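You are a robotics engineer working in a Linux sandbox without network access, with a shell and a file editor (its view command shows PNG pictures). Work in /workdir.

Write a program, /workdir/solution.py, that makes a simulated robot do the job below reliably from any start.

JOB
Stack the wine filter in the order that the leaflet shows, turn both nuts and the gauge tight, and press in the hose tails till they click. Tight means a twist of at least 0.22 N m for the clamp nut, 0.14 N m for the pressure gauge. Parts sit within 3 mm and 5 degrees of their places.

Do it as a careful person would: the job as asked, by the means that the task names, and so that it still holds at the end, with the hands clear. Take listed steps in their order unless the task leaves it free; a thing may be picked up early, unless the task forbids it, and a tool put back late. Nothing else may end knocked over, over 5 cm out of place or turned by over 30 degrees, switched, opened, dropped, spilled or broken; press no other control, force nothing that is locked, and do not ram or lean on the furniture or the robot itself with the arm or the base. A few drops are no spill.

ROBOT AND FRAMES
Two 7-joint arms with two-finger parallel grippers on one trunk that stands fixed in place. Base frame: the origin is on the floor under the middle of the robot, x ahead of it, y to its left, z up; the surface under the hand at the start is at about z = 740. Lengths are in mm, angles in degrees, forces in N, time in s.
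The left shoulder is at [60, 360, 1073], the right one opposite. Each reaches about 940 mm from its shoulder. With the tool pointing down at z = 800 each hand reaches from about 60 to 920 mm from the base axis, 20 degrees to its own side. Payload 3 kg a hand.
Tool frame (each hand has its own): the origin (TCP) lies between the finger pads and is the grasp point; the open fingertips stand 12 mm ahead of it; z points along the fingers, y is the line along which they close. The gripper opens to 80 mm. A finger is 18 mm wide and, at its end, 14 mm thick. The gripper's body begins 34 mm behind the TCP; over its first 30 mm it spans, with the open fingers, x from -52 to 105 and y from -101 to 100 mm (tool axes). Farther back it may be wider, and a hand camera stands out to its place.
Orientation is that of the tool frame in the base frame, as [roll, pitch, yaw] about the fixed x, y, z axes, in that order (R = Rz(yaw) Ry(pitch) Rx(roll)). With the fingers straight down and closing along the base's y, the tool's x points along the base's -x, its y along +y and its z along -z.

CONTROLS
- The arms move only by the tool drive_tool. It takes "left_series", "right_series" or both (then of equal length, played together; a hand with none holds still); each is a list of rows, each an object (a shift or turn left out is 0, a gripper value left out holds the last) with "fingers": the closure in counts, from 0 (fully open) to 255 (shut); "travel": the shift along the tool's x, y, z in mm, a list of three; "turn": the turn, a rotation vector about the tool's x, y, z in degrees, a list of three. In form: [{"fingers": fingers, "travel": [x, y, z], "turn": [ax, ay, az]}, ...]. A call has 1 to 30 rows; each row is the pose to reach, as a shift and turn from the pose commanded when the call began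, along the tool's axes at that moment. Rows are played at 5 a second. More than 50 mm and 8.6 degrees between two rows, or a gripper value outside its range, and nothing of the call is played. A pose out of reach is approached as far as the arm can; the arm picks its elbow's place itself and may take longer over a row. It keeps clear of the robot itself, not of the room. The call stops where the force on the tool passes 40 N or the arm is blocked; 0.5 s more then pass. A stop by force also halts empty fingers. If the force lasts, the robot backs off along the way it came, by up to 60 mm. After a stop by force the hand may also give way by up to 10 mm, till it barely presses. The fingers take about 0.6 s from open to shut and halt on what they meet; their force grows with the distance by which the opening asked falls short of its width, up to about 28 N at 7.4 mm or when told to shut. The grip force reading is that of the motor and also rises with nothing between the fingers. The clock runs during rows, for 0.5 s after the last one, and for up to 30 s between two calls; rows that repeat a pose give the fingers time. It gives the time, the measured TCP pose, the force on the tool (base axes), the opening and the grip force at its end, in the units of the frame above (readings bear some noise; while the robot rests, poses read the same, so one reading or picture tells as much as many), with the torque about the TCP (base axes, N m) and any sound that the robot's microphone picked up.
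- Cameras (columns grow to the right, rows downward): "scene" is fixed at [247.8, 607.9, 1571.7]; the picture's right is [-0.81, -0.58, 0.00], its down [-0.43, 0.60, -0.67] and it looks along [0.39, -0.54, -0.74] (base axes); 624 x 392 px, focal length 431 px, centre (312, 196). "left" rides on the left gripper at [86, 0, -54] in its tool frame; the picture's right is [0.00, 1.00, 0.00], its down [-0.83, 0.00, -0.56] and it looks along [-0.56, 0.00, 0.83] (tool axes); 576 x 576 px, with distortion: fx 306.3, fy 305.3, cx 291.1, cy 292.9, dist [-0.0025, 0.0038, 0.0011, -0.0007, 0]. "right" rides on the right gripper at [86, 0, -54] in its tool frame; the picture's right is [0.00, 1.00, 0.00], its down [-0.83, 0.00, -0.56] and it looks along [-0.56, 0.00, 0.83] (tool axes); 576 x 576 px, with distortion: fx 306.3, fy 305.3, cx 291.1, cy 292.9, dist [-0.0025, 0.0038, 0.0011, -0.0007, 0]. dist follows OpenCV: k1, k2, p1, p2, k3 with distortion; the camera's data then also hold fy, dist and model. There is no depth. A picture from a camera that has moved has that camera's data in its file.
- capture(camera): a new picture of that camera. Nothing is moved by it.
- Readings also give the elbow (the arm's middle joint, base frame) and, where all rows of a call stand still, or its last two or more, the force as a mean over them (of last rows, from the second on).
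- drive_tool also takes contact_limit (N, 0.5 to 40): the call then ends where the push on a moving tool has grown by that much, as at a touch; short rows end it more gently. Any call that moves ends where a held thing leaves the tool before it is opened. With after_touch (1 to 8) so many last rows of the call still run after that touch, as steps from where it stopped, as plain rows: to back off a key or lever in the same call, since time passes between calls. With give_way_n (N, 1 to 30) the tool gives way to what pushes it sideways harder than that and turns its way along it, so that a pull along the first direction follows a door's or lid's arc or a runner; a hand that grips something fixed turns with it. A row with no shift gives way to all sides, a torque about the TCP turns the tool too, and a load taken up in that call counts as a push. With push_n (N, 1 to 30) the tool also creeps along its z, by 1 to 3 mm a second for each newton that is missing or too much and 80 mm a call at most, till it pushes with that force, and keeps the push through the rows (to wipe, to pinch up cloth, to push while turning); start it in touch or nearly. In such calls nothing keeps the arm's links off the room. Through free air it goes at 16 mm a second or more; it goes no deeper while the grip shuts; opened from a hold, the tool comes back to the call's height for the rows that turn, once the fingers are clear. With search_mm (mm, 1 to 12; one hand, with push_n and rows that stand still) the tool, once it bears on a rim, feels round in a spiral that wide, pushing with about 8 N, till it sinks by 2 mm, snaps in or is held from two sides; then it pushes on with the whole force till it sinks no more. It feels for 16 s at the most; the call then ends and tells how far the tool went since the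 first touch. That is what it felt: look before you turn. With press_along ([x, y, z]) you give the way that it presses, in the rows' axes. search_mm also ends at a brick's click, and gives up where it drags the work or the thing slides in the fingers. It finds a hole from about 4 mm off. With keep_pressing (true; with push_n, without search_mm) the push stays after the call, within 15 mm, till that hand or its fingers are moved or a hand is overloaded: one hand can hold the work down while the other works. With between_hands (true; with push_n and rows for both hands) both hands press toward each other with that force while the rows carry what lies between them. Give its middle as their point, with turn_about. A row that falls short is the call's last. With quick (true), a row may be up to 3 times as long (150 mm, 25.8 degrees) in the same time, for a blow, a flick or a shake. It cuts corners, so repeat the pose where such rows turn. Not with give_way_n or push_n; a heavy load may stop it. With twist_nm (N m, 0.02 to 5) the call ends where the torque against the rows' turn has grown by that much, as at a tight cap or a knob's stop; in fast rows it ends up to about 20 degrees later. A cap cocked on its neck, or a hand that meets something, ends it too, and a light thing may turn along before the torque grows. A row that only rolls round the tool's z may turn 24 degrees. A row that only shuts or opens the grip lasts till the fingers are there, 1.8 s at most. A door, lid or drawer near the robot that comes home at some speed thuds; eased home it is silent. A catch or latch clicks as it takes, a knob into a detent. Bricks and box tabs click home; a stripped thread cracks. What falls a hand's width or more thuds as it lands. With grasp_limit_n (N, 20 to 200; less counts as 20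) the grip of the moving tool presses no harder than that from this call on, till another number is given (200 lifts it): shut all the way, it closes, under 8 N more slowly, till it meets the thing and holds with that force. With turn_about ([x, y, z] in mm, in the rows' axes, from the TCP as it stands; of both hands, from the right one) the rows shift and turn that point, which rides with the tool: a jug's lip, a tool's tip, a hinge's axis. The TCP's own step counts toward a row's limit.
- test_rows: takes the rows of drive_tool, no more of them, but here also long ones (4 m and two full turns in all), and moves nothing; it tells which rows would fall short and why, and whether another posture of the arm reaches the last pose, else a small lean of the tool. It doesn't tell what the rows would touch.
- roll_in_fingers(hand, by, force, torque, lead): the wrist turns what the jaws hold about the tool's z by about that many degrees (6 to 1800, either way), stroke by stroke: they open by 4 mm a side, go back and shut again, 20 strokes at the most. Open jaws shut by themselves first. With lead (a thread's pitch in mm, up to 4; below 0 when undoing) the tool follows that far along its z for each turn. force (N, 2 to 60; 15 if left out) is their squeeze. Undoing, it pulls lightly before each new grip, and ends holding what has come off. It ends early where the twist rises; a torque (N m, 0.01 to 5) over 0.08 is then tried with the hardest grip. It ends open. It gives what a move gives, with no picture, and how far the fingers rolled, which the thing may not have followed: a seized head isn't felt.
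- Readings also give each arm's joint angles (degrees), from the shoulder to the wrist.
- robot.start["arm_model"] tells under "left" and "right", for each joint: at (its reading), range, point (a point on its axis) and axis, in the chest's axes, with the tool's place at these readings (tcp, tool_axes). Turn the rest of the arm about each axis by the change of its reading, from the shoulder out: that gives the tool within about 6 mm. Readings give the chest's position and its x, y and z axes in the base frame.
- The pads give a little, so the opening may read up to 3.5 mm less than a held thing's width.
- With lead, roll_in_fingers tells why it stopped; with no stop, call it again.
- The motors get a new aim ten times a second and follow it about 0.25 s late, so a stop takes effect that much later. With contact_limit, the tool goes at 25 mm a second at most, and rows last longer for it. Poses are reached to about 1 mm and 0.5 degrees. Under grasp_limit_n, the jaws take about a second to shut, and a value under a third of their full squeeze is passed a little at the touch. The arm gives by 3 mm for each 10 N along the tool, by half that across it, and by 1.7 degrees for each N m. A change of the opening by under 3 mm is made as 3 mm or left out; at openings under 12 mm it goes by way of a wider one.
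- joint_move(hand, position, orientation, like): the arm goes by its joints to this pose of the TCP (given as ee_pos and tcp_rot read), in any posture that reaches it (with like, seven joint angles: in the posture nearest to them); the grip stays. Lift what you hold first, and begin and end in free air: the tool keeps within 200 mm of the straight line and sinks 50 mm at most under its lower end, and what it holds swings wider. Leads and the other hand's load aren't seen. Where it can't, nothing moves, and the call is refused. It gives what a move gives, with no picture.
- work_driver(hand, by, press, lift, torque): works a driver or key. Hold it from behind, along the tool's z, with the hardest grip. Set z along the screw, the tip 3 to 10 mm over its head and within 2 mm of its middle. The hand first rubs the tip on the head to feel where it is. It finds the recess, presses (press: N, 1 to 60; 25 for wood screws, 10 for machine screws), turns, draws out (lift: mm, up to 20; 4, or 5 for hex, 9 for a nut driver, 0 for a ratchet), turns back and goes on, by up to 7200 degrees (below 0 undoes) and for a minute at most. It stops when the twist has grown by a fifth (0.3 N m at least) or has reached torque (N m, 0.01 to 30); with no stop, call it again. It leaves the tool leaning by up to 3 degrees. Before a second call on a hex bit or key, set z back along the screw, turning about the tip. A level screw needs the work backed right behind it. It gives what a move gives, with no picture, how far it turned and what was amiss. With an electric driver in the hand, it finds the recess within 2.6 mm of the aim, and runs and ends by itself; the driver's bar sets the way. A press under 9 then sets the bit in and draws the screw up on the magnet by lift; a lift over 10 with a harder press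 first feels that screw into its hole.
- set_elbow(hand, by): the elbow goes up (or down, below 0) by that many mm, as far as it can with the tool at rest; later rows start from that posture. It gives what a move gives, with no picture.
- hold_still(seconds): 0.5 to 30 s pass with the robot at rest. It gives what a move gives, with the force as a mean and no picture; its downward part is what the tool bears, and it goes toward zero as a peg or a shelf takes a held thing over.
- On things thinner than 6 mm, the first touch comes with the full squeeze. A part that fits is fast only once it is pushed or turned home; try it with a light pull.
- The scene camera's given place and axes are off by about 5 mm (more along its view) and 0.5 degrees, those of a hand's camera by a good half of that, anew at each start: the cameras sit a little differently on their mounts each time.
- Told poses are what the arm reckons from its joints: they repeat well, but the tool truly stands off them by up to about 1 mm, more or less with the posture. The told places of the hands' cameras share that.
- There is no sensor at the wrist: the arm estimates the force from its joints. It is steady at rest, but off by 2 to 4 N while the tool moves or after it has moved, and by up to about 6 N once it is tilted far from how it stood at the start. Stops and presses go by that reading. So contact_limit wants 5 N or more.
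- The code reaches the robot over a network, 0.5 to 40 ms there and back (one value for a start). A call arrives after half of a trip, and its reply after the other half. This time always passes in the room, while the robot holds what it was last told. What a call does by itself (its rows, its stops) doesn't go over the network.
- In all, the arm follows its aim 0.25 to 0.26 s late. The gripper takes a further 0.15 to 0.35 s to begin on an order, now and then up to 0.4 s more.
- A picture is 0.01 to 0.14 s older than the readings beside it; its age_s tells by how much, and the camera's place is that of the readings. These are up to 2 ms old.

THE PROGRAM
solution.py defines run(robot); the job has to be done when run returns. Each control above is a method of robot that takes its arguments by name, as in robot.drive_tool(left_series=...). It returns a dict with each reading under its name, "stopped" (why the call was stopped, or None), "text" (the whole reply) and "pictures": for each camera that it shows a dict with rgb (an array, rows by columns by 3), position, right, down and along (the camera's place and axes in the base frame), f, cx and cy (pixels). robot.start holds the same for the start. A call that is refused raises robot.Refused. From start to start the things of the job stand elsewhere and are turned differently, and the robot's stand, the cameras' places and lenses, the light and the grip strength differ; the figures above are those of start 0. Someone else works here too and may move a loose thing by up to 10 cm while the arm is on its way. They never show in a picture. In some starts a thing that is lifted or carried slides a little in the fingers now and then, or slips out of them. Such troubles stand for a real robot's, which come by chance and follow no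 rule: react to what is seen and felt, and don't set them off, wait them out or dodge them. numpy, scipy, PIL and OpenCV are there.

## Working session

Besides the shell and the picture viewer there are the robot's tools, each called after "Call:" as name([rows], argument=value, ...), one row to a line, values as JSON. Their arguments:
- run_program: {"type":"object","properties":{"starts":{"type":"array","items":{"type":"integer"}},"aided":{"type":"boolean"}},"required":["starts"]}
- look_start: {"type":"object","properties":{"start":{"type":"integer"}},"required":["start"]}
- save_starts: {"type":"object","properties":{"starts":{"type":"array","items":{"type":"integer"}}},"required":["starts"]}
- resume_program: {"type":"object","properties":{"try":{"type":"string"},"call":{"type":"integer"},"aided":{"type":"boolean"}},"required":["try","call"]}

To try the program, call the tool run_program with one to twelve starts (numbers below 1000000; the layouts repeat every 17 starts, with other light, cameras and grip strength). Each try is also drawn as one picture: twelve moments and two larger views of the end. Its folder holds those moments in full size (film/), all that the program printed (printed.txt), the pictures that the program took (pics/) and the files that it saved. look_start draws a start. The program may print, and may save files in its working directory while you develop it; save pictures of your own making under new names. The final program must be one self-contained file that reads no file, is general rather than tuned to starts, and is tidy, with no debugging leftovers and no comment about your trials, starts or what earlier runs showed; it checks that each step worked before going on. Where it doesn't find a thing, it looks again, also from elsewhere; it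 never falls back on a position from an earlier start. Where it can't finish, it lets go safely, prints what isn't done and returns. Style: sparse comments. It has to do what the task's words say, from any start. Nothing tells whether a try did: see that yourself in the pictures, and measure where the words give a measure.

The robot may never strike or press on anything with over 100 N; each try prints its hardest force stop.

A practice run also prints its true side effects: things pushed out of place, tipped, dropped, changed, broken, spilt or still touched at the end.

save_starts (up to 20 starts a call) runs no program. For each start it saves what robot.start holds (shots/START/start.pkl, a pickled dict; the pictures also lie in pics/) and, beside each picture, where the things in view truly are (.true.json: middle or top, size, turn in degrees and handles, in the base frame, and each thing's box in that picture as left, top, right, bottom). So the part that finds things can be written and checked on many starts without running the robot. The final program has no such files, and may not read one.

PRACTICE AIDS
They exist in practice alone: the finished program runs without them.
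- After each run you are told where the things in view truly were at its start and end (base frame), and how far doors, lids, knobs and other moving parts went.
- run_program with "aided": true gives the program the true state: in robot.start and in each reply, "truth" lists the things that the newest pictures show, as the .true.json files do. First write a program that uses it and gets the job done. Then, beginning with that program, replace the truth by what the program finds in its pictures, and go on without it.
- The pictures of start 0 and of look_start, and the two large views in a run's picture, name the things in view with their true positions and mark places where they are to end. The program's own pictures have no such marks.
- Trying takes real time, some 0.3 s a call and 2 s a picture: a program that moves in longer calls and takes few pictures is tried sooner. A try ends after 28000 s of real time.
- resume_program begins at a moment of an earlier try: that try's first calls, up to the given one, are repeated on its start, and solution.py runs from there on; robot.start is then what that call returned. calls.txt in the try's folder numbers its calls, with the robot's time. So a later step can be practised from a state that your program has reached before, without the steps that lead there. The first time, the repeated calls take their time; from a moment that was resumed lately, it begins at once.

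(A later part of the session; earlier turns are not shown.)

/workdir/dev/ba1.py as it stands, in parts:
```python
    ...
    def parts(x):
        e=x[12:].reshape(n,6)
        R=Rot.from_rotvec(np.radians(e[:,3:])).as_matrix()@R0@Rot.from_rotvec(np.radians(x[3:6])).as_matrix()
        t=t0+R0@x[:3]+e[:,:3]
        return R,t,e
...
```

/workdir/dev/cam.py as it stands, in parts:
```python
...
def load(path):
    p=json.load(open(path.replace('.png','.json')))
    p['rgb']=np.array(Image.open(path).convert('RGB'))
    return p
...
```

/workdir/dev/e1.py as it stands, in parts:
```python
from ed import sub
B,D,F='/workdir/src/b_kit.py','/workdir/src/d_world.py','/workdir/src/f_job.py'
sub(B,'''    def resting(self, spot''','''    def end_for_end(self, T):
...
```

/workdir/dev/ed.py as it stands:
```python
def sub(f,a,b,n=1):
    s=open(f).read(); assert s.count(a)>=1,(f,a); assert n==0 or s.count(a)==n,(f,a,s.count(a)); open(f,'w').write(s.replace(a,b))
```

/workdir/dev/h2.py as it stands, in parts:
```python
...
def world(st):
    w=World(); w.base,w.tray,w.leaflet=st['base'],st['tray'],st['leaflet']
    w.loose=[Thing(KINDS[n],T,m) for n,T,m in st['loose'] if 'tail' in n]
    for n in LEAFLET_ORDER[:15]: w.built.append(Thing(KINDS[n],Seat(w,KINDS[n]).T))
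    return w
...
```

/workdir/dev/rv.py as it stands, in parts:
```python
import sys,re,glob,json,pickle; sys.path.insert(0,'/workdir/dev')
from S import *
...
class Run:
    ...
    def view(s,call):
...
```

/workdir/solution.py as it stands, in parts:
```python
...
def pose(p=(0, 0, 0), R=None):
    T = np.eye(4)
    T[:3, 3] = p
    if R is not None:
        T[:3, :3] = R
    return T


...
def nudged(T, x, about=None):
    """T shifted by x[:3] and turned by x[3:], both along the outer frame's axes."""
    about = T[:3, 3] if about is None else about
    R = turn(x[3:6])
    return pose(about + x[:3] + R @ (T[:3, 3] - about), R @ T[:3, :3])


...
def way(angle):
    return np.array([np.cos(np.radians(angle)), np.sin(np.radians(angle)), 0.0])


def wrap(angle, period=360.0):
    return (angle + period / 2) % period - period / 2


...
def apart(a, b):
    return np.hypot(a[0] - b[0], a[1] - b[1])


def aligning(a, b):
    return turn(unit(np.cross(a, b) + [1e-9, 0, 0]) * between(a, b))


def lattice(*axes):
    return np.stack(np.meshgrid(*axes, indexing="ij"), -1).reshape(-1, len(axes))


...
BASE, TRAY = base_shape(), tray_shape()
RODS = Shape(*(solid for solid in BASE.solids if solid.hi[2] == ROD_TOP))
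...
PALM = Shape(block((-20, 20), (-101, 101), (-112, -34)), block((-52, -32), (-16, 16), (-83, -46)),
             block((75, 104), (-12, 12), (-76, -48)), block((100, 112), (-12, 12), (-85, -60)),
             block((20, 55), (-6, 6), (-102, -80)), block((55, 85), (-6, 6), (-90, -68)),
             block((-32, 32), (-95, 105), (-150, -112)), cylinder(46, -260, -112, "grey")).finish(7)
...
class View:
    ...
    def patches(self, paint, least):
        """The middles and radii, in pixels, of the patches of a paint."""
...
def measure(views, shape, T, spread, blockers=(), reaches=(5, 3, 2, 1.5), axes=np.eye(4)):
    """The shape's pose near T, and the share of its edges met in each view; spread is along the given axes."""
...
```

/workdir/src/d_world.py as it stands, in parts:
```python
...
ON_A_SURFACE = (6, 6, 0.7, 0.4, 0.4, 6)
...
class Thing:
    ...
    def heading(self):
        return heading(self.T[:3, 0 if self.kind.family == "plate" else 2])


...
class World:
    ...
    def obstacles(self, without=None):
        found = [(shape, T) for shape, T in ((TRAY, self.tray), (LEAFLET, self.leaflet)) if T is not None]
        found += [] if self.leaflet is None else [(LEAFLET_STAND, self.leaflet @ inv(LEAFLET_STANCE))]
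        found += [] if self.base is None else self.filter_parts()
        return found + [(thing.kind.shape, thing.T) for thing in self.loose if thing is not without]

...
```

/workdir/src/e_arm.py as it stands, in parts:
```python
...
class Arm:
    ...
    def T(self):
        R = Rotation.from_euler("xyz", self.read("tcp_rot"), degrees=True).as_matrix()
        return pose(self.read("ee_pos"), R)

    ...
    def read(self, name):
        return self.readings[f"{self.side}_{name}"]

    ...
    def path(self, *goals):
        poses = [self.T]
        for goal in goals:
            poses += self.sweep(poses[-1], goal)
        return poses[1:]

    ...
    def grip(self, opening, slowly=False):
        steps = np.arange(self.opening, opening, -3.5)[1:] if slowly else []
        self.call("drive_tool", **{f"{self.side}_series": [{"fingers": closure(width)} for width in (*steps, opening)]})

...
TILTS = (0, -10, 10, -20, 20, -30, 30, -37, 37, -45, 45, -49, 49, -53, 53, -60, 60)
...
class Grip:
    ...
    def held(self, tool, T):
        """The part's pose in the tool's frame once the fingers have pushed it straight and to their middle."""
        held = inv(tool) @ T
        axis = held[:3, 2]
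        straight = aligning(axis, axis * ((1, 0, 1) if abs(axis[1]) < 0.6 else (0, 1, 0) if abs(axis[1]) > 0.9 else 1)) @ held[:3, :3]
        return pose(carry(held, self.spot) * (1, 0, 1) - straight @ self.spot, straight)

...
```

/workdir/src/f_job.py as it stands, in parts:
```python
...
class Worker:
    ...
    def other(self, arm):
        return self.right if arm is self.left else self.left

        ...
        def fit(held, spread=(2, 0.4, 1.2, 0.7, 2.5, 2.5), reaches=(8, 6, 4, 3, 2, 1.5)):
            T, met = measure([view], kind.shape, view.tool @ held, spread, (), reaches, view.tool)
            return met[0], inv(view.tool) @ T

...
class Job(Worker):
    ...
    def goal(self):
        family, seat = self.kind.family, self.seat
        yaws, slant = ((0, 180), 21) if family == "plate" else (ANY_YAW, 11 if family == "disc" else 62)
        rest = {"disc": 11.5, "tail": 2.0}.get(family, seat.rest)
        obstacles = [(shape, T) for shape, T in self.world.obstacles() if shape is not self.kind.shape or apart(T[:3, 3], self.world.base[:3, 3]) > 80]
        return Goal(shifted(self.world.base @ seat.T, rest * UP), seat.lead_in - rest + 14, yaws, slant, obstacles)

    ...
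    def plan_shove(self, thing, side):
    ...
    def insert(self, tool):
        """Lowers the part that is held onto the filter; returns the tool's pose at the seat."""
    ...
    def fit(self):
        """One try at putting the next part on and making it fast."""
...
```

```bash
cd /workdir && sed -n 1,700p solution.py
```

```text
"""Assembles the wine filter.

Every thing is known by its shape and colours. It is found by its colours in the hand cameras' pictures and then
measured by laying its edges on those in the pictures. Each part is looked at before it is gripped, measured again in
the fingers, lowered till it touches, and looked at once more in its place.
"""
import itertools
from functools import cached_property

import cv2
import numpy as np
from scipy import ndimage
from scipy.spatial.transform import Rotation

TABLE = 740.0
UP = np.array([0.0, 0.0, 1.0])


# ---------------------------------------------------------------- geometry

def norm(v):
    return np.sqrt(np.square(v).sum(-1))


def unit(v):
    return v / (norm(v)[..., None] + 1e-12)


def turn(vec):
    return cv2.Rodrigues(np.radians(np.asarray(vec, float)))[0]


def turn_of(R):
    return Rotation.from_matrix(R[:3, :3]).as_rotvec(degrees=True)


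def pose(p=(0, 0, 0), R=None):
    T = np.eye(4)
    T[:3, 3] = p
    if R is not None:
        T[:3, :3] = R
    return T


def flat(p, yaw=0.0):
    return pose(p, turn([0, 0, yaw]))


def inv(T):
    return pose(-T[:3, :3].T @ T[:3, 3], T[:3, :3].T)


def carry(T, P):
    return np.asarray(P, float) @ T[:3, :3].T + T[:3, 3]


def shifted(T, d):
    return pose(T[:3, 3] + d, T[:3, :3])


def nudged(T, x, about=None):
    """T shifted by x[:3] and turned by x[3:], both along the outer frame's axes."""
    about = T[:3, 3] if about is None else about
    R = turn(x[3:6])
    return pose(about + x[:3] + R @ (T[:3, 3] - about), R @ T[:3, :3])


def heading(v):
    return np.degrees(np.arctan2(v[1], v[0]))


def way(angle):
    return np.array([np.cos(np.radians(angle)), np.sin(np.radians(angle)), 0.0])


def wrap(angle, period=360.0):
    return (angle + period / 2) % period - period / 2


def between(a, b):
    return np.degrees(np.arccos(np.clip((unit(a) * unit(b)).sum(-1), -1, 1)))


def square_to(v, axis):
    return unit(v - (v * axis).sum(-1, keepdims=True) * axis)


def apart(a, b):
    return np.hypot(a[0] - b[0], a[1] - b[1])


def aligning(a, b):
    return turn(unit(np.cross(a, b) + [1e-9, 0, 0]) * between(a, b))


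def lattice(*axes):
    return np.stack(np.meshgrid(*axes, indexing="ij"), -1).reshape(-1, len(axes))


def first_good(tries, merit, enough):
    """The first of the tries that is good enough, or else the best."""
    made = []
    for result in tries:
        made.append(result)
        if merit(result) > enough:
            break
    return max(made, key=merit)


# ---------------------------------------------------------------- shapes

# Bounds of log brightness, red over green and yellow over blue, all against the table top.
PAINTS = {
    "table": ((-0.9, 0.3), (-0.035, 0.04), (-0.055, 0.08)),
    "white": ((-0.35, 0.8), (-0.09, 0.02), (-0.22, -0.06)),
    "grey": ((-0.6, 0.7), (-0.11, 0.0), (-0.27, -0.08)),
    "steel": ((-1.3, 0.8), (-0.13, 0.03), (-0.3, -0.055)),
    "slate": ((-1.0, -0.33), (-0.14, -0.02), (-0.32, -0.11)),
    "black": ((-4.0, -0.85), (-0.25, 0.15), (-0.45, 0.12)),
    "hole": ((-4.0, -0.5), (-1.0, 1.0), (-1.5, 2.0)),
    "blue": ((-2.0, 0.1), (-0.85, -0.19), (-1.5, -0.44)),
    "yellow": ((-1.6, 0.2), (0.04, 0.3), (0.5, 2.3)),
    "brown": ((-1.4, -0.1), (0.19, 0.42), (0.26, 0.7)),
    "brass": ((-2.2, 0.3), (0.06, 0.5), (0.35, 2.3)),
    "red": ((-2.2, 0.0), (0.5, 1.8), (0.05, 1.0)),
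    "green": ((-2.2, 0.0), (-1.4, -0.3), (-0.25, 0.5)),
}
PAINT_NUMBER = {name: i for i, name in enumerate(PAINTS)}


class Prism:
    """An upright solid; side gives the distance from its outline."""

    def __init__(self, side, lo, hi, paint):
        self.side, self.lo, self.hi, self.paint = side, np.array(lo, float), np.array(hi, float), paint

    def distance(self, X):
        side = self.side(X[:, 0], X[:, 1])
        cap = np.maximum(self.lo[2] - X[:, 2], X[:, 2] - self.hi[2])
        return np.minimum(np.maximum(side, cap), 0) + np.hypot(np.maximum(side, 0), np.maximum(cap, 0))


def cylinder(r, z0, z1, paint, at=(0, 0)):
    return Prism(lambda x, y: np.hypot(x - at[0], y - at[1]) - r,
                 (at[0] - r, at[1] - r, z0), (at[0] + r, at[1] + r, z1), paint)


def block(xs, ys, zs, paint="grey"):
    def side(x, y):
        x, y = np.maximum(xs[0] - x, x - xs[1]), np.maximum(ys[0] - y, y - ys[1])
        return np.minimum(np.maximum(x, y), 0) + np.hypot(np.maximum(x, 0), np.maximum(y, 0))
    return Prism(side, *zip(xs, ys, zs), paint)


class Shape:
    """The solids, coloured spots and edges of a thing, in its own frame."""

    def __init__(self, *solids):
        self.solids, self.spots, self.curves, self.flanks = list(solids), [], [], []
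        self.sides_seen = {}

    def curve(self, P, tangent, weight=1.0, dark=False):
        self.curves.append(np.c_[P, tangent, np.full(len(P), weight), np.full(len(P), dark)])

    def ring(self, r, z, at=(0, 0), n=40, **how):
        a = np.arange(n) * 2 * np.pi / n
        self.curve(np.c_[at[0] + r * np.cos(a), at[1] + r * np.sin(a), np.full(n, z)],
                   np.c_[-np.sin(a), np.cos(a), np.zeros(n)], **how)

    def line(self, a, b, n=24, **how):
        a, b = np.array(a, float), np.array(b, float)
        self.curve(a + np.linspace(0.06, 0.94, n)[:, None] * (b - a), np.tile(unit(b - a), (n, 1)), **how)

    def rectangle(self, xs, ys, z, **how):
        for x, y in zip(xs, ys):
            self.line((x, ys[0], z), (x, ys[1], z), **how)
            self.line((xs[0], y, z), (xs[1], y, z), **how)

    def flank(self, r, z0, z1, at=(0, 0), weight=1.0):
        self.flanks.append((r, np.linspace(z0, z1, int(4 + (z1 - z0) ** 0.65))[1:-1], np.array(at, float), weight))

    def finish(self, step):
        """Spreads points over the surface, step apart."""
        self.lo = np.min([solid.lo for solid in self.solids], axis=0)
        self.hi = np.max([solid.hi for solid in self.solids], axis=0)
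        self.middle = (self.lo + self.hi) / 2
        self.radius = norm(self.hi - self.lo) / 2
        found = []
        for solid in self.solids:
            counts = np.maximum(np.round((solid.hi - solid.lo) / step), 1).astype(int)
            X = lattice(*(lo + (hi - lo) * (np.arange(n + 2) - 0.5) / n for lo, hi, n in zip(solid.lo, solid.hi, counts)))
            d = solid.distance(X)
            X, d = X[(d > 0) & (d < step)], d[(d > 0) & (d < step)]
            normal = unit(np.stack([solid.distance(X + 0.01 * e) - d for e in np.eye(3)], 1))
            X = X - d[:, None] * normal
            found.append(np.c_[X, normal, np.full(len(X), PAINT_NUMBER[solid.paint])][self.distance(X + normal) > 0.3])
        found = np.vstack(found)
        self.points, self.normals, self.paints = found[:, :3], found[:, 3:6], found[:, 6].astype(int)
        for spot in self.spots:
            self.paints[spot.distance(self.points) < 0.01] = PAINT_NUMBER[spot.paint]
        return self

    def distance(self, X):
        return np.min([solid.distance(X) for solid in self.solids], axis=0)

    def hides(self, P, eye, margin=-0.25):
        span, to = norm(eye - P), unit(eye - P)
        gone, hidden, live = np.full(len(P), 0.6), np.zeros(len(P), bool), np.arange(len(P))
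        for step in range(40):
            if not len(live):
                break
            d = self.distance(P[live] + to[live] * gone[live, None])
            hidden[live[d < margin]] = True
            gone[live] += np.maximum(d - margin, 0.6 + 0.08 * step)
            live = live[(d >= margin) & (gone[live] < span[live] - 20)]
        return hidden

    def side_seen(self, eye):
        """The surface points that an eye sees, with weights that also give the lesser colours a say."""
        key = tuple(np.round(unit(eye - self.middle) * 5))
        if key not in self.sides_seen:
            facing = (unit(eye - self.points) * self.normals).sum(1)
            seen = np.flatnonzero(facing > 0.15)
            seen = seen[~self.hides(self.points[seen], eye)]
            area = np.bincount(self.paints[seen], facing[seen])
            self.sides_seen[key] = seen, facing[seen] / np.sqrt(area[self.paints[seen]] + 3)
        return self.sides_seen[key]

    def edges(self, eye):
        rows = list(self.curves)
        for r, zs, at, weight in self.flanks:
            to = eye[:2] - at
            spread = np.arccos(min(1.0, r / (np.hypot(*to) + 1e-9)))
            for a in np.arctan2(to[1], to[0]) + np.array([-spread, spread]):
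                row = np.tile([at[0] + r * np.cos(a), at[1] + r * np.sin(a), 0, 0, 0, 1, weight * (spread > 0.3), 0],
                              (len(zs), 1))
                row[:, 2] = zs
                rows.append(row)
        return np.vstack(rows)


# ---------------------------------------------------------------- the kit

ROD_SPAN, ROD_TOP = 65.0, 139.0
DECK, FIRST_TOP, PORT_TOP = 17.3, 31.8, 30.7
DECK_X, DECK_Y = (-89.5, 44.7), (-94.0, 94.0)
PORTS = {"red tail": (-65.0, 52.0), "green tail": (-65.0, -52.0)}
WAIST, TIP, ON_EDGE = 29.0, 12.0, 90
FACE_ANGLE = np.degrees(np.arcsin((WAIST - TIP) / ROD_SPAN))
PITCH, PLATE, RECESS, RECESS_RADIUS, GROOVES = 15.0, 14.8, 4.5, 24.5, (7.47, 13.5, 19.5)
HEAD, BOSS, SPACER, SPIGOT, STEM = 14.3, 25.7, 15.8, 11.3, 9.0
TRAY_X, TRAY_Y, TRAY_TOP = (-120.5, 120.5), (-105.8, 105.8), 5.0
POSTS, POST_TOP = ((-86.5, -70), (-86.5, 0), (-86.5, 70), (-23.5, -35), (-23.5, 35)), 17.0
SOCKETS, SOCKET_TOP = ((96.8, -75), (96.8, 0), (96.8, 75)), 21.3


def lozenge(z0, z1, paint, bore=0.0, across=False):
    s, c = np.sin(np.radians(FACE_ANGLE)), np.cos(np.radians(FACE_ANGLE))

    def side(x, y):
        x, y = (np.abs(y), np.abs(x)) if across else (np.abs(x), np.abs(y))
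        along, rho = x * c - y * s, np.hypot(x, y)
        d = np.where(along < 0, rho - WAIST, np.where(along > ROD_SPAN * c, np.hypot(x - ROD_SPAN, y) - TIP,
                                                      x * s + y * c - WAIST))
        return np.maximum(d, bore - rho) if bore else d
    half = (WAIST, ROD_SPAN + TIP) if across else (ROD_SPAN + TIP, WAIST)
    return Prism(side, (-half[0], -half[1], z0), (*half, z1), paint)


def turned_shape(*sections):
    shape = Shape()
    for r, z0, z1, paint, weight in sections:
        shape.solids.append(cylinder(r, z0, z1, paint))
        shape.flank(r, z0, z1, weight=weight)
    return shape


def disc_shape(paint):
    shape = Shape(cylinder(23.5, 0, 4.5, paint))
    shape.ring(23.5, 4.3, n=64)
    shape.ring(23.5, 0.2, n=64, weight=1.2)
    return shape.finish(4)


def plate_shape(paint, head=False):
    top = HEAD if head else PLATE
    if head:
        shape = Shape(lozenge(0, top, paint), cylinder(11.9, 0, BOSS, paint))
        shape.spots.append(cylinder(5.3, BOSS - 1, BOSS, "hole"))
        shape.ring(11.9, BOSS, n=30)
        shape.ring(5.3, BOSS, n=20)
        shape.flank(11.9, top, BOSS)
    else:
        shape = Shape(lozenge(0, top - RECESS, paint), lozenge(top - RECESS, top, paint, RECESS_RADIUS))
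        shape.ring(RECESS_RADIUS, top, weight=0.5)
        for r in GROOVES:
            shape.ring(r, top - RECESS + 0.3, n=30, dark=True)
    a = np.radians(np.r_[np.array([0.3, 0.9]) * FACE_ANGLE, np.full(12, FACE_ANGLE), np.linspace(26, 83, 5)])
    u = np.r_[0, 0, np.linspace(0.04, 0.96, 12), np.ones(5)]
    r = WAIST + u * (TIP - WAIST)
    for z, weight in ((top, 1.0), (0.2, 0.6)):
        for mirror in lattice((1, -1), (1, -1), (1,)):
            shape.curve(np.c_[u * ROD_SPAN + r * np.sin(a), r * np.cos(a), np.full(len(a), z)] * mirror,
                        np.c_[np.cos(a), -np.sin(a), np.zeros(len(a))] * mirror, weight)
        for x in (-ROD_SPAN, ROD_SPAN):
            shape.ring(4.45, z, (x, 0), 16)
    return shape.finish(5)


def spacer_shape():
    shape = turned_shape((11, 0, SPACER, "white", 1))
    shape.spots.append(cylinder(4.3, 0, SPACER, "hole"))
    for z in (0.65, SPACER - 0.2):
        shape.ring(11, z)
        shape.ring(4.55, z, n=24)
    return shape.finish(2.2)


def nut_shape():
    shape = turned_shape((8.4, 0, 8.5, "brass", 1), (16, 8.5, 20, "black", 0.5))
    shape.spots.append(cylinder(4.5, 0, 20, "hole"))
    shape.ring(16, 19.8, weight=0.6)
    shape.ring(16, 8.8, weight=0.6)
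    shape.ring(4.8, 20, n=24)
    shape.ring(8.4, 0, n=24)
    shape.ring(4.3, 0, n=16)
    return shape.finish(3)


def gauge_shape():
    shape = turned_shape((4.65, 0, STEM, "brass", 1), (8, STEM, 19, "brass", 0.4), (19.85, 19, 39, "black", 1))
    shape.spots.append(cylinder(18, 38, 39, "white"))
    shape.ring(19.85, 19.6, n=48)
    shape.ring(19.85, 37.9, n=48, weight=0.6)
    shape.ring(17.55, 39.2, n=48)
    shape.ring(3.7, 0, n=12)
    return shape.finish(3.5)


def tail_shape(paint):
    shape = turned_shape((5.6, 0, SPIGOT, "steel", 1), (10.8, SPIGOT, 29, paint, 1), (4.8, 29, 50, "steel", 0.7))
    shape.ring(10.8, SPIGOT + 0.4, weight=0.7)
    shape.ring(10.8, 28.5)
    shape.ring(4.9, 0, n=14)
    shape.ring(4.25, 50, n=28)
    for z in (29, 36, 43):
        shape.ring(5.45, z, n=20, weight=0.45)
    return shape.finish(2.5)


def base_shape():
    shape = Shape(block(DECK_X, DECK_Y, (0, DECK)), lozenge(DECK, FIRST_TOP - RECESS, "grey", across=True),
                  lozenge(DECK, FIRST_TOP, "grey", RECESS_RADIUS, across=True))
    shape.rectangle(DECK_X, DECK_Y, DECK + 0.3, weight=0.5)
    for r in GROOVES:
        shape.ring(r, FIRST_TOP - RECESS + 0.3, n=30, dark=True)
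    for paint, port, y in zip(("red", "green"), PORTS.values(), (ROD_SPAN, -ROD_SPAN)):
        shape.solids += [cylinder(11.85, DECK, PORT_TOP, "steel", port), cylinder(4, DECK, ROD_TOP, "steel", (0, y))]
        shape.spots.append(cylinder(17.5, DECK - 1, DECK + 0.3, paint, port))
        shape.ring(17.75, DECK + 0.3, port)
        shape.ring(11.85, PORT_TOP - 0.4, port, 30, weight=0.5)
        shape.ring(5.9, PORT_TOP - 0.4, port, 20, weight=0.5)
        shape.flank(3.95, FIRST_TOP + 3, ROD_TOP - 2, (0, y), 0.6)
    return shape.finish(6)


def tray_shape():
    shape = Shape(block(TRAY_X, TRAY_Y, (0, TRAY_TOP), "slate"), *(cylinder(15, 0, POST_TOP, "slate", p) for p in POSTS))
    shape.rectangle(TRAY_X, TRAY_Y, TRAY_TOP, n=40)
    for p in SOCKETS:
        shape.solids.append(cylinder(11.75, 0, SOCKET_TOP, "slate", p))
        shape.ring(11.75, SOCKET_TOP, p, 20, weight=0.5)
        shape.ring(5.7, SOCKET_TOP, p, 20)
    return shape.finish(10)


class Kind:
    """A sort of part: its shape, its main colour and that patch's radius, the slopes of its axis at which it can
    rest, and the width and height at which it is gripped."""

    def __init__(self, name, count, shape, paints, patch, rests, width=0, grip=0):
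        self.name, self.count, self.shape, self.paints, self.patch = name, count, shape, paints.split(), patch
        self.rests, self.width, self.grip = rests, width, grip
        self.family = name.split()[-1]
        self.flat = self.family in ("disc", "plate")
        widest = [solid for solid in shape.solids if solid.hi[0] == shape.hi[0]]
        self.core = (widest[0].lo[2] + widest[-1].hi[2]) / 2

    def height(self, slope):
< truncated lines 390-418 >
...1, 90, 180], 40, 32),
    *(Kind(f"{c} tail", 1, tail_shape(c), c, 10, [90, 0], 21.6, 26) for c in ("red", "green")))}
BASE, TRAY = base_shape(), tray_shape()
RODS = Shape(*(solid for solid in BASE.solids if solid.hi[2] == ROD_TOP))
TRAY_KIND = Kind("tray", 1, TRAY, "slate", 100, [0])

# The leaflet's x runs up the page and its y to the page's left, from the middle of its lower edge.
LEAFLET = Shape(block((0, 297), (-210, 210), (-4, 0), "steel"))
LEAFLET.rectangle((0, 297), (-210, 210), 0, n=40)
LEAFLET.finish(15)
LEAFLET_STANCE = pose((0, 0, 4), turn([0, -60, 0]))
LEAFLET_STAND = Shape(block((0, 190), (-205, 205), (0, 2)), block((100, 185), (-125, 125), (0, 170))).finish(50)

FINGER = Shape(block((-9, 9), (0, 14), (-8, 12)), block((-10, 10), (5, 19), (-18, -8)),
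               block((-11, 11), (10, 26), (-34, -18))).finish(4)
PALM = Shape(block((-20, 20), (-101, 101), (-112, -34)), block((-52, -32), (-16, 16), (-83, -46)),
             block((75, 104), (-12, 12), (-76, -48)), block((100, 112), (-12, 12), (-85, -60)),
             block((20, 55), (-6, 6), (-102, -80)), block((55, 85), (-6, 6), (-90, -68)),
             block((-32, 32), (-95, 105), (-150, -112)), cylinder(46, -260, -112, "grey")).finish(7)
MOUNT = pose((86, 0, -54), turn([0, -34.15, 0]) @ turn([0, 0, 90]))


def hand_parts(tool, opening):
    return [(FINGER, tool @ flat((0, s * opening / 2, 0), 90 - 90 * s)) for s in (1, -1)] + [(PALM, tool)]


# ---------------------------------------------------------------- pictures

class View:
    """A hand camera's picture, with the tool's pose and the camera's pose on the tool."""

    def __init__(self, picture, tool, opening, camera):
        self.rgb = np.ascontiguousarray(picture["rgb"])
        self.soft = cv2.GaussianBlur(self.rgb.astype(np.float32), (0, 0), 0.7)
        self.focal = np.array([picture["f"], picture.get("fy", picture["f"])])
        self.centre = np.array([picture["cx"], picture["cy"]])
        self.dist = np.array(picture.get("dist", np.zeros(5)), float)
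        self.size = np.array(self.rgb.shape[1::-1])
        self.tool, self.opening, self.camera = tool, opening, camera
        self.colours = self.open = None

    @property
    def T(self):
        return self.tool @ self.camera.mount

    def pixels(self, Q):
        depth = np.maximum(Q[..., 2], 1e-3)
        x, y = np.clip(Q[..., 0] / depth, -3, 3), np.clip(Q[..., 1] / depth, -3, 3)
        k1, k2, p1, p2, k3 = self.dist
        r = x * x + y * y
        s = 1 + r * (k1 + r * (k2 + r * k3))
        return np.stack([x * s + 2 * p1 * x * y + p2 * (r + 2 * x * x),
                         y * s + 2 * p2 * x * y + p1 * (r + 2 * y * y)], -1) * self.focal + self.centre

    def project(self, P):
        return self.pixels(carry(inv(self.T), P))

    def meet(self, uv, z):
        """Where the ray through a pixel comes down to the height z."""
        T = self.T
        ray = T[:3, :3] @ np.r_[(uv - self.centre) / self.focal, 1]
        return T[:3, 3] + ray * (z - T[2, 3]) / min(ray[2], -0.05)

    def scale(self, P):
        return self.focal[0] / max(carry(inv(self.T), P)[2], 20)

    def inside(self, uv, border):
        return ((uv > border) & (uv < self.size - border)).all(-1)

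    def at(self, uv):
        uv = np.clip(np.rint(uv).astype(int), 0, self.size - 1)
        return uv[..., 1], uv[..., 0]

    def paint_over(self, layer, value, shape, T, margin=3):
        """Sets a layer's pixels that a shape covers."""
        for solid in shape.solids:
            Q = carry(inv(self.T) @ T, lattice(*np.linspace(solid.lo, solid.hi, 7).T))
            if (Q[:, 2] > 15).any():
                hull = cv2.convexHull(np.rint(self.pixels(Q[Q[:, 2] > 15])).astype(np.int32))
                cv2.fillConvexPoly(layer, hull, value)
                cv2.polylines(layer, [hull], True, value, 2 * margin + 1)

    def classify(self):
        """Works out how well each pixel agrees with each of the paints."""
        if self.colours is not None:
            return
        self.open = np.pad(np.ones(self.size[::-1] - 6, np.uint8), 3)
        for shape, T in hand_parts(self.tool, self.opening)[:2] + [(Shape(PALM.solids[0]), self.tool)]:
            self.paint_over(self.open, 0, shape, T)
        r, g, b = cv2.split(np.log(cv2.GaussianBlur(self.soft, (0, 0), 0.6) + 4) - self.camera.table)
        light, ruddy, warm = (r + g + b) / 3, r - g, (r + g) / 2 - b
        bare = ((np.abs(ruddy) < 0.03) & (np.abs(warm) < 0.04) & (light > -0.6) & (self.open > 0)).astype(np.float32)
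        around = [cv2.blur(cv2.blur(image, (91, 91)), (91, 91)) for image in (bare * light, bare)]
        light -= np.maximum((around[0] - 0.005) / (around[1] + 0.05), -0.3)
        self.colours = np.ones((len(PAINTS), *light.shape), np.float32)
        for agreement, bounds in zip(self.colours, PAINTS.values()):
            for value, (lo, hi), blur in zip((light, ruddy, warm), bounds, (0.2, 0.04, 0.04)):
                np.minimum(agreement, 0.5 + np.minimum(value - lo, hi - value) / blur, out=agreement)
        np.maximum(self.colours, 0, out=self.colours)

    def patches(self, paint, least):
        """The middles and radii, in pixels, of the patches of a paint."""
        mask = ndimage.binary_fill_holes((self.colours[PAINT_NUMBER[paint]] > 0.5) & (self.open > 0))
        depth = cv2.GaussianBlur(cv2.distanceTransform(mask.astype(np.uint8), cv2.DIST_L2, 5), (0, 0), 1)
        rows, columns = np.nonzero((depth == cv2.dilate(depth, np.ones((9, 9)))) & (depth > least))
        found = []
        for i in np.argsort(-depth[rows, columns]):
            uv = np.array([columns[i], rows[i]], float)
            if all(apart(uv, other) > radius for other, radius in found):
                found.append((uv, depth[rows[i], columns[i]]))
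        return found

    def likeness(self, kind, T, shifts=np.zeros((1, 3)), spill_weight=0.8):
        """For each shift of a part: how well the colours agree with it, less the share of the pixels just round
        it that have its main colour too; and how much of it is in the open."""
        shape, paint = kind.shape, kind.paints[0]
        seen, weight = shape.side_seen(carry(inv(T), self.T[:3, 3]))
        weight = weight * (0.25 + np.maximum(shape.normals[seen] @ T[2, :3], 0))
        uv, middle = self.project(carry(T, shape.points[seen])), carry(T, shape.middle)
        hull = cv2.convexHull(uv.astype(np.float32))[:, 0]
        hull = np.vstack([hull, hull[:1]])
        run = np.r_[0, np.cumsum(norm(np.diff(hull, axis=0)))]
        halo = np.stack([np.interp(np.linspace(0, run[-1], 40, endpoint=False), run, c) for c in hull.T], 1)
        out = unit(np.roll(halo, -1, 0) - np.roll(halo, 1, 0))[:, ::-1] * [1, -1]
        halo = halo + out * np.sign(((halo - uv.mean(0)) * out).sum()) * (2 + 3 * self.scale(middle))
        slide = (self.project(middle + shifts) - self.project(middle))[:, None]
        within, round_it = self.at(uv + slide), self.at(halo + slide)
        known = self.open[within] * weight
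        agreement = (self.colours[(shape.paints[seen], *within)] * known).sum(1) / (known.sum(1) + 1e-6)
        spill = (self.colours[PAINT_NUMBER[paint]][round_it] * self.open[round_it]).sum(1)
        return agreement - spill_weight * spill / (self.open[round_it].sum(1) + 1.0), known.sum(1) / weight.sum()

    def scan(self, kind, rest, spot, yaws, span):
        """The resting pose, within span of a spot, in which a part agrees best with the colours."""
        for _ in range(2):
            shifts = lattice(*[np.linspace(-span, span, 11)] * 2, [0])
            agreement, share = np.stack([self.likeness(kind, kind.resting(spot, rest, yaw), shifts) for yaw in yaws], 1)
            merit = agreement * np.minimum(share / 0.85, 1)
            i, k = np.unravel_index(merit.argmax(), merit.shape)
            if merit[i, k] < 0.33:
                return None
            spot, yaw, span = spot + shifts[k], yaws[i], span / 4
            yaws = yaws[i] + (yaws[1] - yaws[0]) * np.linspace(-0.6, 0.6, 5) if len(yaws) > 1 else yaws
        return kind.resting(spot, rest, yaw)

    def match(self, E, T, reach):
        """For the edge points E of a shape at T in the camera's frame: the nearest edges (or dark lines) in the
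        picture, the normals there and how far each is to be trusted."""
        uv, dark = self.pixels(carry(T, E[:, :3])), E[:, 7] > 0
        if not len(E):
            return uv, uv, np.zeros(0)
        normal = unit(self.pixels(carry(T, E[:, :3] + 0.1 * E[:, 3:6])) - uv)[:, ::-1] * [-1, 1]
        s = np.arange(-reach - 2.0, reach + 2.1, 0.5)
        line = uv[:, None] + s[:, None] * normal[:, None]
        aside = (normal[:, ::-1] * [-1.1, 1.1])[:, None]
        c = sum(cv2.remap(self.soft, (line + k * aside).astype(np.float32), None, cv2.INTER_CUBIC,
                          borderMode=cv2.BORDER_REPLICATE) for k in (-1, 0, 1)) / 3
        grey = c.mean(2)
        step = np.sqrt(((c[:, 5:-3] - c[:, 3:-5]) ** 2).mean(2))
        valley = np.maximum(grey[:, 1:-7] + grey[:, 7:-1] - 2 * grey[:, 4:-4], 0) / 2
        strength = np.where(dark[:, None], valley, step) * 10 / np.sqrt(np.abs(grey).mean(1, keepdims=True) + 10)
        offsets, before, mid, after = s[5:-5], strength[:, :-2], strength[:, 1:-1], strength[:, 2:]
        merit = np.where((mid >= before) & (mid > after), np.sqrt(mid) * np.exp(-(offsets / reach) ** 2), 0)
        i, k = np.arange(len(mid)), merit.argmax(1)
        a, b, c = before[i, k], mid[i, k], after[i, k]
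        offset = offsets[k] + np.clip(0.25 * (a - c) / np.minimum(a - 2 * b + c, -1e-6), -0.25, 0.25)
        trust = E[:, 6] * np.clip((b - 1.5) / 6, 0, 1) * (merit[i, k] > 0) * (~dark | (reach < 3))
        return uv + offset[:, None] * normal, normal, trust

    def shows_through(self, shape, T, behind):
        """The share that is seen of the edges that a shape at T would hide."""
        eye, seen, count = carry(inv(T), self.T[:3, 3]), 0.0, 0.0
        for i, (other, at) in enumerate(behind):
            E = self.visible_edges(other, at, behind[:i] + behind[i + 1:])
            E = E[shape.hides(carry(inv(T) @ at, E[:, :3]), eye, -1.5)]
            seen, count = seen + self.match(E, inv(self.T) @ at, 2)[2].sum(), count + E[:, 6].sum()
        return seen / max(count, 8)

    def support(self, shape, T, met):
        """How much speaks for a shape at T of whose edges this share is met; 0 for as many as chance would meet."""
        return (met - 0.3) * self.visible_edges(shape, T, ())[:, 6].sum()

    def visible_edges(self, shape, T, blockers):
        """T and the blockers' poses are in the base frame."""
        eye = self.T[:3, 3]
        E = shape.edges(carry(inv(T), eye))
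        E = E[self.inside(self.project(carry(T, E[:, :3])), 8) & (E[:, 6] > 0)]
        E = E[~shape.hides(E[:, :3], carry(inv(T), eye))]
        for other, at in [*hand_parts(self.tool, self.opening)[:2], (Shape(PALM.solids[0]), self.tool), *blockers]:
            E = E[~other.hides(carry(inv(at) @ T, E[:, :3]), carry(inv(at), eye), 0.9)]
        return E


def fit_edges(sights, place, spread, reaches):
    """Finds the numbers x, of prior spread as given, that lay the shapes' edges on those in the pictures.

    sights holds (view, shape, blockers); place(x) gives each shape's pose in its camera's frame.
    Returns x and, for each sight, the share of its edges that were met.
    """
    spread = np.asarray(spread, float)
    x = np.zeros(len(spread))

    def misses(x):
        return np.concatenate([((sight[0].pixels(carry(T, P)) - goal) * normal).sum(1)
                               for sight, T, (P, goal, normal, _) in zip(sights, place(x), marks)])

    for number, reach in enumerate(reaches):
        if number % 2 == 0:
            edges = [view.visible_edges(shape, view.T @ T, blockers) for (view, shape, blockers), T in zip(sights, place(x))]
        marks = [(E[:, :3], *sight[0].match(E, T, reach)) for sight, T, E in zip(sights, place(x), edges)]
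        trust = np.concatenate([mark[3] for mark in marks])
        miss = misses(x)
        J = np.stack([(misses(x + 0.01 * e) - miss) / 0.01 for e in np.eye(len(x))], 1)
        step = np.zeros(len(x))
        for scale in np.geomspace(0.6 * reach, max(0.45, 0.2 * reach), 6):
            w = trust / (1 + ((miss + J @ step) / scale) ** 2) ** 2
            step = -np.linalg.solve(J.T @ (w[:, None] * J) + np.diag(spread ** -2), J.T @ (w * miss) + x / spread ** 2)
        x = x + step
    met = np.split(trust * np.exp(-misses(x) ** 2), np.cumsum([len(E) for E in edges])[:-1])
    return x, [m.sum() / max(E[:, 6].sum(), 20) for m, E in zip(met, edges)]


def measure(views, shape, T, spread, blockers=(), reaches=(5, 3, 2, 1.5), axes=np.eye(4)):
    """The shape's pose near T, and the share of its edges met in each view; spread is along the given axes."""
    start, middle = inv(axes) @ T, carry(inv(axes) @ T, shape.middle)
    cameras = [inv(view.T) @ axes for view in views]
    x, met = fit_edges([(view, shape, blockers) for view in views],
                       lambda x: [camera @ nudged(start, x, middle) for camera in cameras], spread, reaches)
    return axes @ nudged(start, x, middle), met


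class Camera:
    """What is learnt about a hand's camera: its pose on the tool and the log colour that the table has for it."""

    def __init__(self):
        self.mount, self.table = MOUNT, None

    def balance(self, views):
        spots = lattice(np.arange(350, 800, 10), np.arange(-550, 550, 10), [TABLE])
        seen = []
        for view in views:
            uv = view.project(spots)
            seen.append(np.log(view.soft[view.at(uv[view.inside(uv, 10) & (uv[:, 1] < 0.64 * view.size[1])])] + 4))
        seen = np.vstack(seen)
        tint = seen - seen.mean(1, keepdims=True)
        usual = np.median(tint, axis=0)
        for limit in (0.08, 0.04, 0.03):
            bare = norm(tint - usual) < limit
            usual = np.median(tint[bare], axis=0)
        self.table = (usual + np.median(seen[bare].mean(1))).astype(np.float32)


# ---------------------------------------------------------------- the table top

ON_A_SURFACE = (6, 6, 0.7, 0.4, 0.4, 6)
ROUGHLY_LEVEL = (6, 6, 2.5, 3, 3, 8)
PROPPED = (5, 5, 3, 8, 8, 8)


class Thing:
    def __init__(self, kind, T, merit=0.0, eye=None):
        self.kind, self.T, self.merit, self.eye = kind, T, merit, eye

    @property
    def middle(self):
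        return carry(self.T, self.kind.shape.middle)

    @property
    def slope(self):
        return between(self.T[:3, 2], UP)

    @property
    def overturned(self):
        return self.kind.family == "plate" and self.slope > 135

    @property
    def propped(self):
        return self.kind.family == "plate" and 12 < self.slope <= 135

    @property
    def points(self):
        """Whether it has a way along the table, as a plate has, or a round part on its side."""
        return self.kind.family == "plate" or self.kind.family != "disc" and 20 < self.slope < 160
```

```bash
cd /workdir && awk 'length>128 {print FILENAME":"FNR":"length": "$0}' solution.py; grep -n "radius" solution.py | sed -n 1,40p | grep -n -i "for " ; grep -n "def find_tray" -A22 solution.py
```

```text
solution.py:808:129:                 T, met = measure([view], BASE, T, ON_A_SURFACE, [(t.kind.shape, T @ t.T) for t in self.built], (7, 5, 3, 2, 1.5))
solution.py:884:130:             if any(apart(middle, other.middle) < 0.6 * (min(kind.patch, 20) + min(other.kind.patch, 20)) for other in self.loose):
solution.py:988:133:         return sum(60 * np.exp(-norm(turn_of(inv(other) @ T)) / 15) for other in self.shunned if apart(T[:3, 3], other[:3, 3]) < 100)
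solution.py:996:134:             likely = self.posture(goal)[3] - roll + wrap(heading(goal[:3, 3] - self.shoulder) - heading(start[:3, 3] - self.shoulder))
solution.py:1069:136:         like = [-self.sign * heading(self.rest[:3, 3] - self.shoulder), -30, 0, 140, 0, 70, self.sign * self.posture(self.rest)[3] - 45]
solution.py:1082:137: HAND_MARGINS = np.r_[np.tile(np.interp(FINGER.points[:, 2], (-18, 8), (2, 0.5)), 2), np.interp(PALM.points[:, 2], (-160, -110), (10, 2))]
solution.py:1173:129:         p = p + R[:, 1] * (max(sides) + min(sides) + self.aside * (80 - needed)) / 2 + self.short * np.sign(self.tilt) * way(yaw)
solution.py:1181:134:         straight = aligning(axis, axis * ((1, 0, 1) if abs(axis[1]) < 0.6 else (0, 1, 0) if abs(axis[1]) > 0.9 else 1)) @ held[:3, :3]
solution.py:1209:139:         coming, self.away = cheapest([(0, UP), (3, -self.T[:3, 2])], lambda away: worst(np.outer((30, 65, STAND_OFF), away), self.opening))
solution.py:1226:138:                 (((0, 0, BOSS), 23.8, floor + HEAD), lattice(every_way, TILTS[:5]), fits[:2] * (kind.name == "head plate"))] * (not rough)
solution.py:1234:140:         ways = [(((0, 0, kind.core), *hold[1:]), lattice(lengthwise, TILTS), [(*fit, *offset) for fit in fits[1::2] for offset in offsets]),
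solution.py:1245:132:     ways = lattice((thing.heading, thing.heading + 180), TILTS, (1, 5), [4], (0, -18, 18, -36, 36, -45, 45), (0, 6, 12), (0, -1, 1))
solution.py:1394:133:                                  for d in sorted(lattice((0, -6, 6), (0, -6, 6), (0, -5, 5)), key=norm)), lambda fit: fit[1][0], 0.6)
solution.py:1400:132:             return [inv(nudged(view.tool, x[12 + 6 * i:]) @ nudged(mount, x[6:])) @ nudged(base, x) for i, view in enumerate(views)]
solution.py:1417:132:             x, met = fit_edges([sight], lambda x: [camera @ nudged(start, x)], (2, 2, 0.6, 0.12, 0.12, 0.7), (7, 5, 3, 2, 1.5, 1.5))
solution.py:1451:131:         blockers = [(shape, T) for shape, T in self.world.obstacles() if shape is not TRAY and apart(T[:3, 3], thing.middle) < 200]
solution.py:1467:134:         thing = min(world.loose + [Thing(kind, pose())], key=lambda t: apart(t.middle, grip.thing.middle) + 99 * (t.kind is not kind))
solution.py:1584:132:         options = [(abs(slope - load.kind.rests[0]) / 2, *self.table_goal(load.kind, T).placing(load.arm, load.held, load.width), T)
solution.py:1627:129:                  "yellow plate", "brown disc", "head plate", "spacer", "spacer", "nut", "nut", "gauge", "red tail", "green tail")
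solution.py:1664:151:         obstacles = [(shape, T) for shape, T in self.world.obstacles() if shape is not self.kind.shape or apart(T[:3, 3], self.world.base[:3, 3]) > 80]
solution.py:1688:129:             options += [self.plan_shove(thing, side) for thing in things if thing.points and not kind.flat for side in (-90, 90)]
solution.py:1831:130:             T, met = measure([view], kind.shape, shifted(place, z * UP), (0.7, 0.7, 2, 2, 2, 1), [(RODS, world.base)] + parts[1:])
3:526:            if all(apart(uv, other) > radius for other, radius in found):
4:788:            for uv, radius in view.patches("slate", 15)[:2]:
5:856:            for uv, radius in (patch for paint in kind.paints for patch in view.patches(paint, 2.5)):
9:1705:        near = [(shape, inv(T)) for shape, T in obstacles if apart(carry(T, shape.middle), thing.middle) < shape.radius + 180]
785:    def find_tray(self, views):
786-        found = []
787-        for view in views:
788-            for uv, radius in view.patches("slate", 15)[:2]:
789-                T = view.scan(TRAY_KIND, 0, view.meet(uv, TABLE), np.arange(-30, 31, 10), 100)
790-                if T is not None:
791-                    T, met = measure(views, TRAY, T, (10, 10, 0.3, 0.05, 0.05, 4), reaches=(12, 8, 5, 3))
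792-                    found.append((np.sort(met)[-2:].mean(), len(found), T))
793-        if found and max(found)[0] > 0.2:
794-            self.tray = max(found)[2]
795-
796-    def find_base(self, views):
797-        """Goes by the two coloured rings round the ports."""
798-        found = []
799-        for view in views:
800-            rings = []
801-            for paint in ("red", "green"):
802-                mask = ((view.colours[PAINT_NUMBER[paint]] > 0.5) & (view.open > 0)).astype(np.uint8)
803-                outlines = cv2.findContours(cv2.dilate(mask, np.ones((3, 3))), cv2.RETR_EXTERNAL, cv2.CHAIN_APPROX_NONE)[0]
804-                rings.append([view.meet(np.array(cv2.minEnclosingCircle(o)[0]), TABLE + DECK) for o in outlines if len(o) > 25])
805-            for red, green in ((r, g) for r in rings[0] for g in rings[1] if 85 < apart(r, g) < 125):
806-                yaw = heading(red - green) - 90
807-                T = flat((red + green) / 2 - DECK * UP - way(yaw) * PORTS["red tail"][0], yaw)
```

```bash
cd /workdir && cat > dev/wrap1.py <<'EOF'
import sys
sys.path.insert(0, '/workdir/dev')
from ed import sub
W='/workdir/src/'
sub(W+'d_world.py', 'for uv, radius in view.patches("slate", 15)[:2]:', 'for uv, _ in view.patches("slate", 15)[:2]:')
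sub(W+'d_world.py', 'T, met = measure([view], BASE, T, ON_A_SURFACE, [(t.kind.shape, T @ t.T) for t in self.built], (7, 5, 3, 2, 1.5))',
 'T, met = measure([view], BASE, T, ON_A_SURFACE, [(t.kind.shape, T @ t.T) for t in self.built],\n                                 (7, 5, 3, 2, 1.5))')
sub(W+'d_world.py', 'min(other.kind.patch, 20)) for other in self.loose):', 'min(other.kind.patch, 20))\n                   for other in self.loose):')
sub(W+'e_arm.py', '/ 15) for other in self.shunned if', '/ 15)\n                   for other in self.shunned if')
sub(W+'e_arm.py', 'wrap(heading(goal[:3, 3] - self.shoulder) - heading(start[:3, 3] - self.shoulder))', 'wrap(heading(goal[:3, 3] - self.shoulder)\n                                                         - heading(start[:3, 3] - self.shoulder))')
sub(W+'e_arm.py', '-30, 0, 140, 0, 70, self.sign', '-30, 0, 140, 0, 70,\n                self.sign')
sub(W+'e_arm.py', '(2, 0.5)), 2), np.interp(PALM', '(2, 0.5)), 2),\n                     np.interp(PALM')
sub(W+'e_arm.py', 'p = p + R[:, 1] * (max(sides) + min(sides) + self.aside * (80 - needed)) / 2 + self.short * np.sign(self.tilt) * way(yaw)',
 'p = (p + R[:, 1] * (max(sides) + min(sides) + self.aside * (80 - needed)) / 2\n             + self.short * np.sign(self.tilt) * way(yaw))')
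sub(W+'e_arm.py', 'straight = aligning(axis, axis * ((1, 0, 1) if abs(axis[1]) < 0.6 else (0, 1, 0) if abs(axis[1]) > 0.9 else 1)) @ held[:3, :3]',
 'kept = (1, 0, 1) if abs(axis[1]) < 0.6 else (0, 1, 0) if abs(axis[1]) > 0.9 else 1\n        straight = aligning(axis, axis * kept) @ held[:3, :3]')
sub(W+'e_arm.py', '(3, -self.T[:3, 2])], lambda away:', '(3, -self.T[:3, 2])],\n                                     lambda away:')
sub(W+'e_arm.py', 'lattice(every_way, TILTS[:5]), fits[:2] * (kind.name', 'lattice(every_way, TILTS[:5]),\n                 fits[:2] * (kind.name')
sub(W+'e_arm.py', 'lattice(lengthwise, TILTS), [(*fit, *offset) for fit in fits[1::2]', 'lattice(lengthwise, TILTS),\n                 [(*fit, *offset) for fit in fits[1::2]')
sub(W+'e_arm.py', '(1, 5), [4], (0, -18, 18, -36, 36, -45, 45), (0, 6, 12)', '(1, 5), [4],\n                   (0, -18, 18, -36, 36, -45, 45), (0, 6, 12)')
sub(W+'f_job.py', '(0, -5, 5)), key=norm)), lambda fit: fit[1][0], 0.6)', '(0, -5, 5)), key=norm)),\n                                lambda fit: fit[1][0], 0.6)')
sub(W+'f_job.py', '@ nudged(base, x) for i, view in enumerate(views)]', '@ nudged(base, x)\n                    for i, view in enumerate(views)]')
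sub(W+'f_job.py', '(2, 2, 0.6, 0.12, 0.12, 0.7), (7, 5, 3, 2, 1.5, 1.5))', '(2, 2, 0.6, 0.12, 0.12, 0.7),\n                               (7, 5, 3, 2, 1.5, 1.5))')
sub(W+'f_job.py', 'in self.world.obstacles() if shape is not TRAY and apart(T[:3, 3], thing.middle) < 200]', 'in self.world.obstacles()\n                    if shape is not TRAY and apart(T[:3, 3], thing.middle) < 200]')
sub(W+'f_job.py', '[Thing(kind, pose())], key=lambda t: apart(t.middle, grip.thing.middle)', '[Thing(kind, pose())],\n                    key=lambda t: apart(t.middle, grip.thing.middle)')
sub(W+'f_job.py', 'options = [(abs(slope - load.kind.rests[0]) / 2, *self.table_goal', 'options = [(abs(slope - load.kind.rests[0]) / 2,\n                    *self.table_goal')
sub(W+'f_job.py', 'in self.world.obstacles() if shape is not self.kind.shape or apart', 'in self.world.obstacles()\n                     if shape is not self.kind.shape or apart')
sub(W+'f_job.py', 'options += [self.plan_shove(thing, side) for thing in things if', 'options += [self.plan_shove(thing, side)\n                        for thing in things if')
sub(W+'f_job.py', '(0.7, 0.7, 2, 2, 2, 1), [(RODS, world.base)] + parts[1:])', '(0.7, 0.7, 2, 2, 2, 1),\n                             [(RODS, world.base)] + parts[1:])')
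EOF
cp -r src src_bak_0405 && python dev/wrap1.py && ./build.sh final && python dev/lint.py && awk 'length>126 {print FILENAME":"FNR":"length}' solution.py && python - <<'EOF'
import ast, difflib
a=ast.unparse(ast.parse(open('/workdir/final_0410.py').read())).splitlines()
b=ast.unparse(ast.parse(open('/workdir/solution.py').read())).splitlines()
print("\n".join(l for l in difflib.unified_diff(a,b,lineterm='',n=0)))
EOF
grep -n "kept" solution.py; sed -n 1620,1640p solution.py
```

```text
2018 solution.py
write-only attrs set()
solution.py:804:128
solution.py:1405:128
solution.py:1645:129
solution.py:1692:128
solution.py:1718:128
--- 
+++ 
@@ -684 +684 @@
-            for uv, radius in view.patches('slate', 15)[:2]:
+            for uv, _ in view.patches('slate', 15)[:2]:
@@ -1052 +1052,2 @@
-        straight = aligning(axis, axis * ((1, 0, 1) if abs(axis[1]) < 0.6 else (0, 1, 0) if abs(axis[1]) > 0.9 else 1)) @ held[:3, :3]
+        kept = (1, 0, 1) if abs(axis[1]) < 0.6 else (0, 1, 0) if abs(axis[1]) > 0.9 else 1
+        straight = aligning(axis, axis * kept) @ held[:3, :3]
1188:        kept = (1, 0, 1) if abs(axis[1]) < 0.6 else (0, 1, 0) if abs(axis[1]) > 0.9 else 1
1189:        straight = aligning(axis, axis * kept) @ held[:3, :3]
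        taker.way_out, self.load = None, Load(taker, load.kind, inv(taker.T) @ giver.T @ load.held, width)
        giver.grip(load.width + 20)
        giver.shift(-60 * giver.T[:3, 2])

    def turn_over(self):
        """Holds a plate on end for the other hand, which takes its tip and swings it round; then lays it down."""
        load, arm, helper, kind = self.load, self.load.arm, self.other(self.load.arm), self.load.kind
        self.travel(arm, pose(HANDOVER, upright(-90 * arm.sign, -90)), wait=3)
        if not self.check_load(arm.look()):
            raise Setback(f"the {kind.name} isn't in the fingers as it should be")
        length = (arm.T @ load.held)[:3, 0]
        waist = pose(HANDOVER, aligning(length * np.sign(length[2]), UP) @ arm.T[:3, :3])
        arm.move(waist, wait=2)
        T = arm.T @ load.held
        tips = [pose(carry(T, kind.core * UP) + 55 * UP, upright(heading(T[:3, 2]) + side)) for side in (-90, 90)]
        helper.shift((tips[0][2, 3] + 60 - helper.T[2, 3]) * UP)
        self.hand_over(helper, tips[0], 2 * kind.core)
        helper.move(tips[1], wait=2)
        self.hand_over(arm, waist, kind.width)
        self.put_aside()
```

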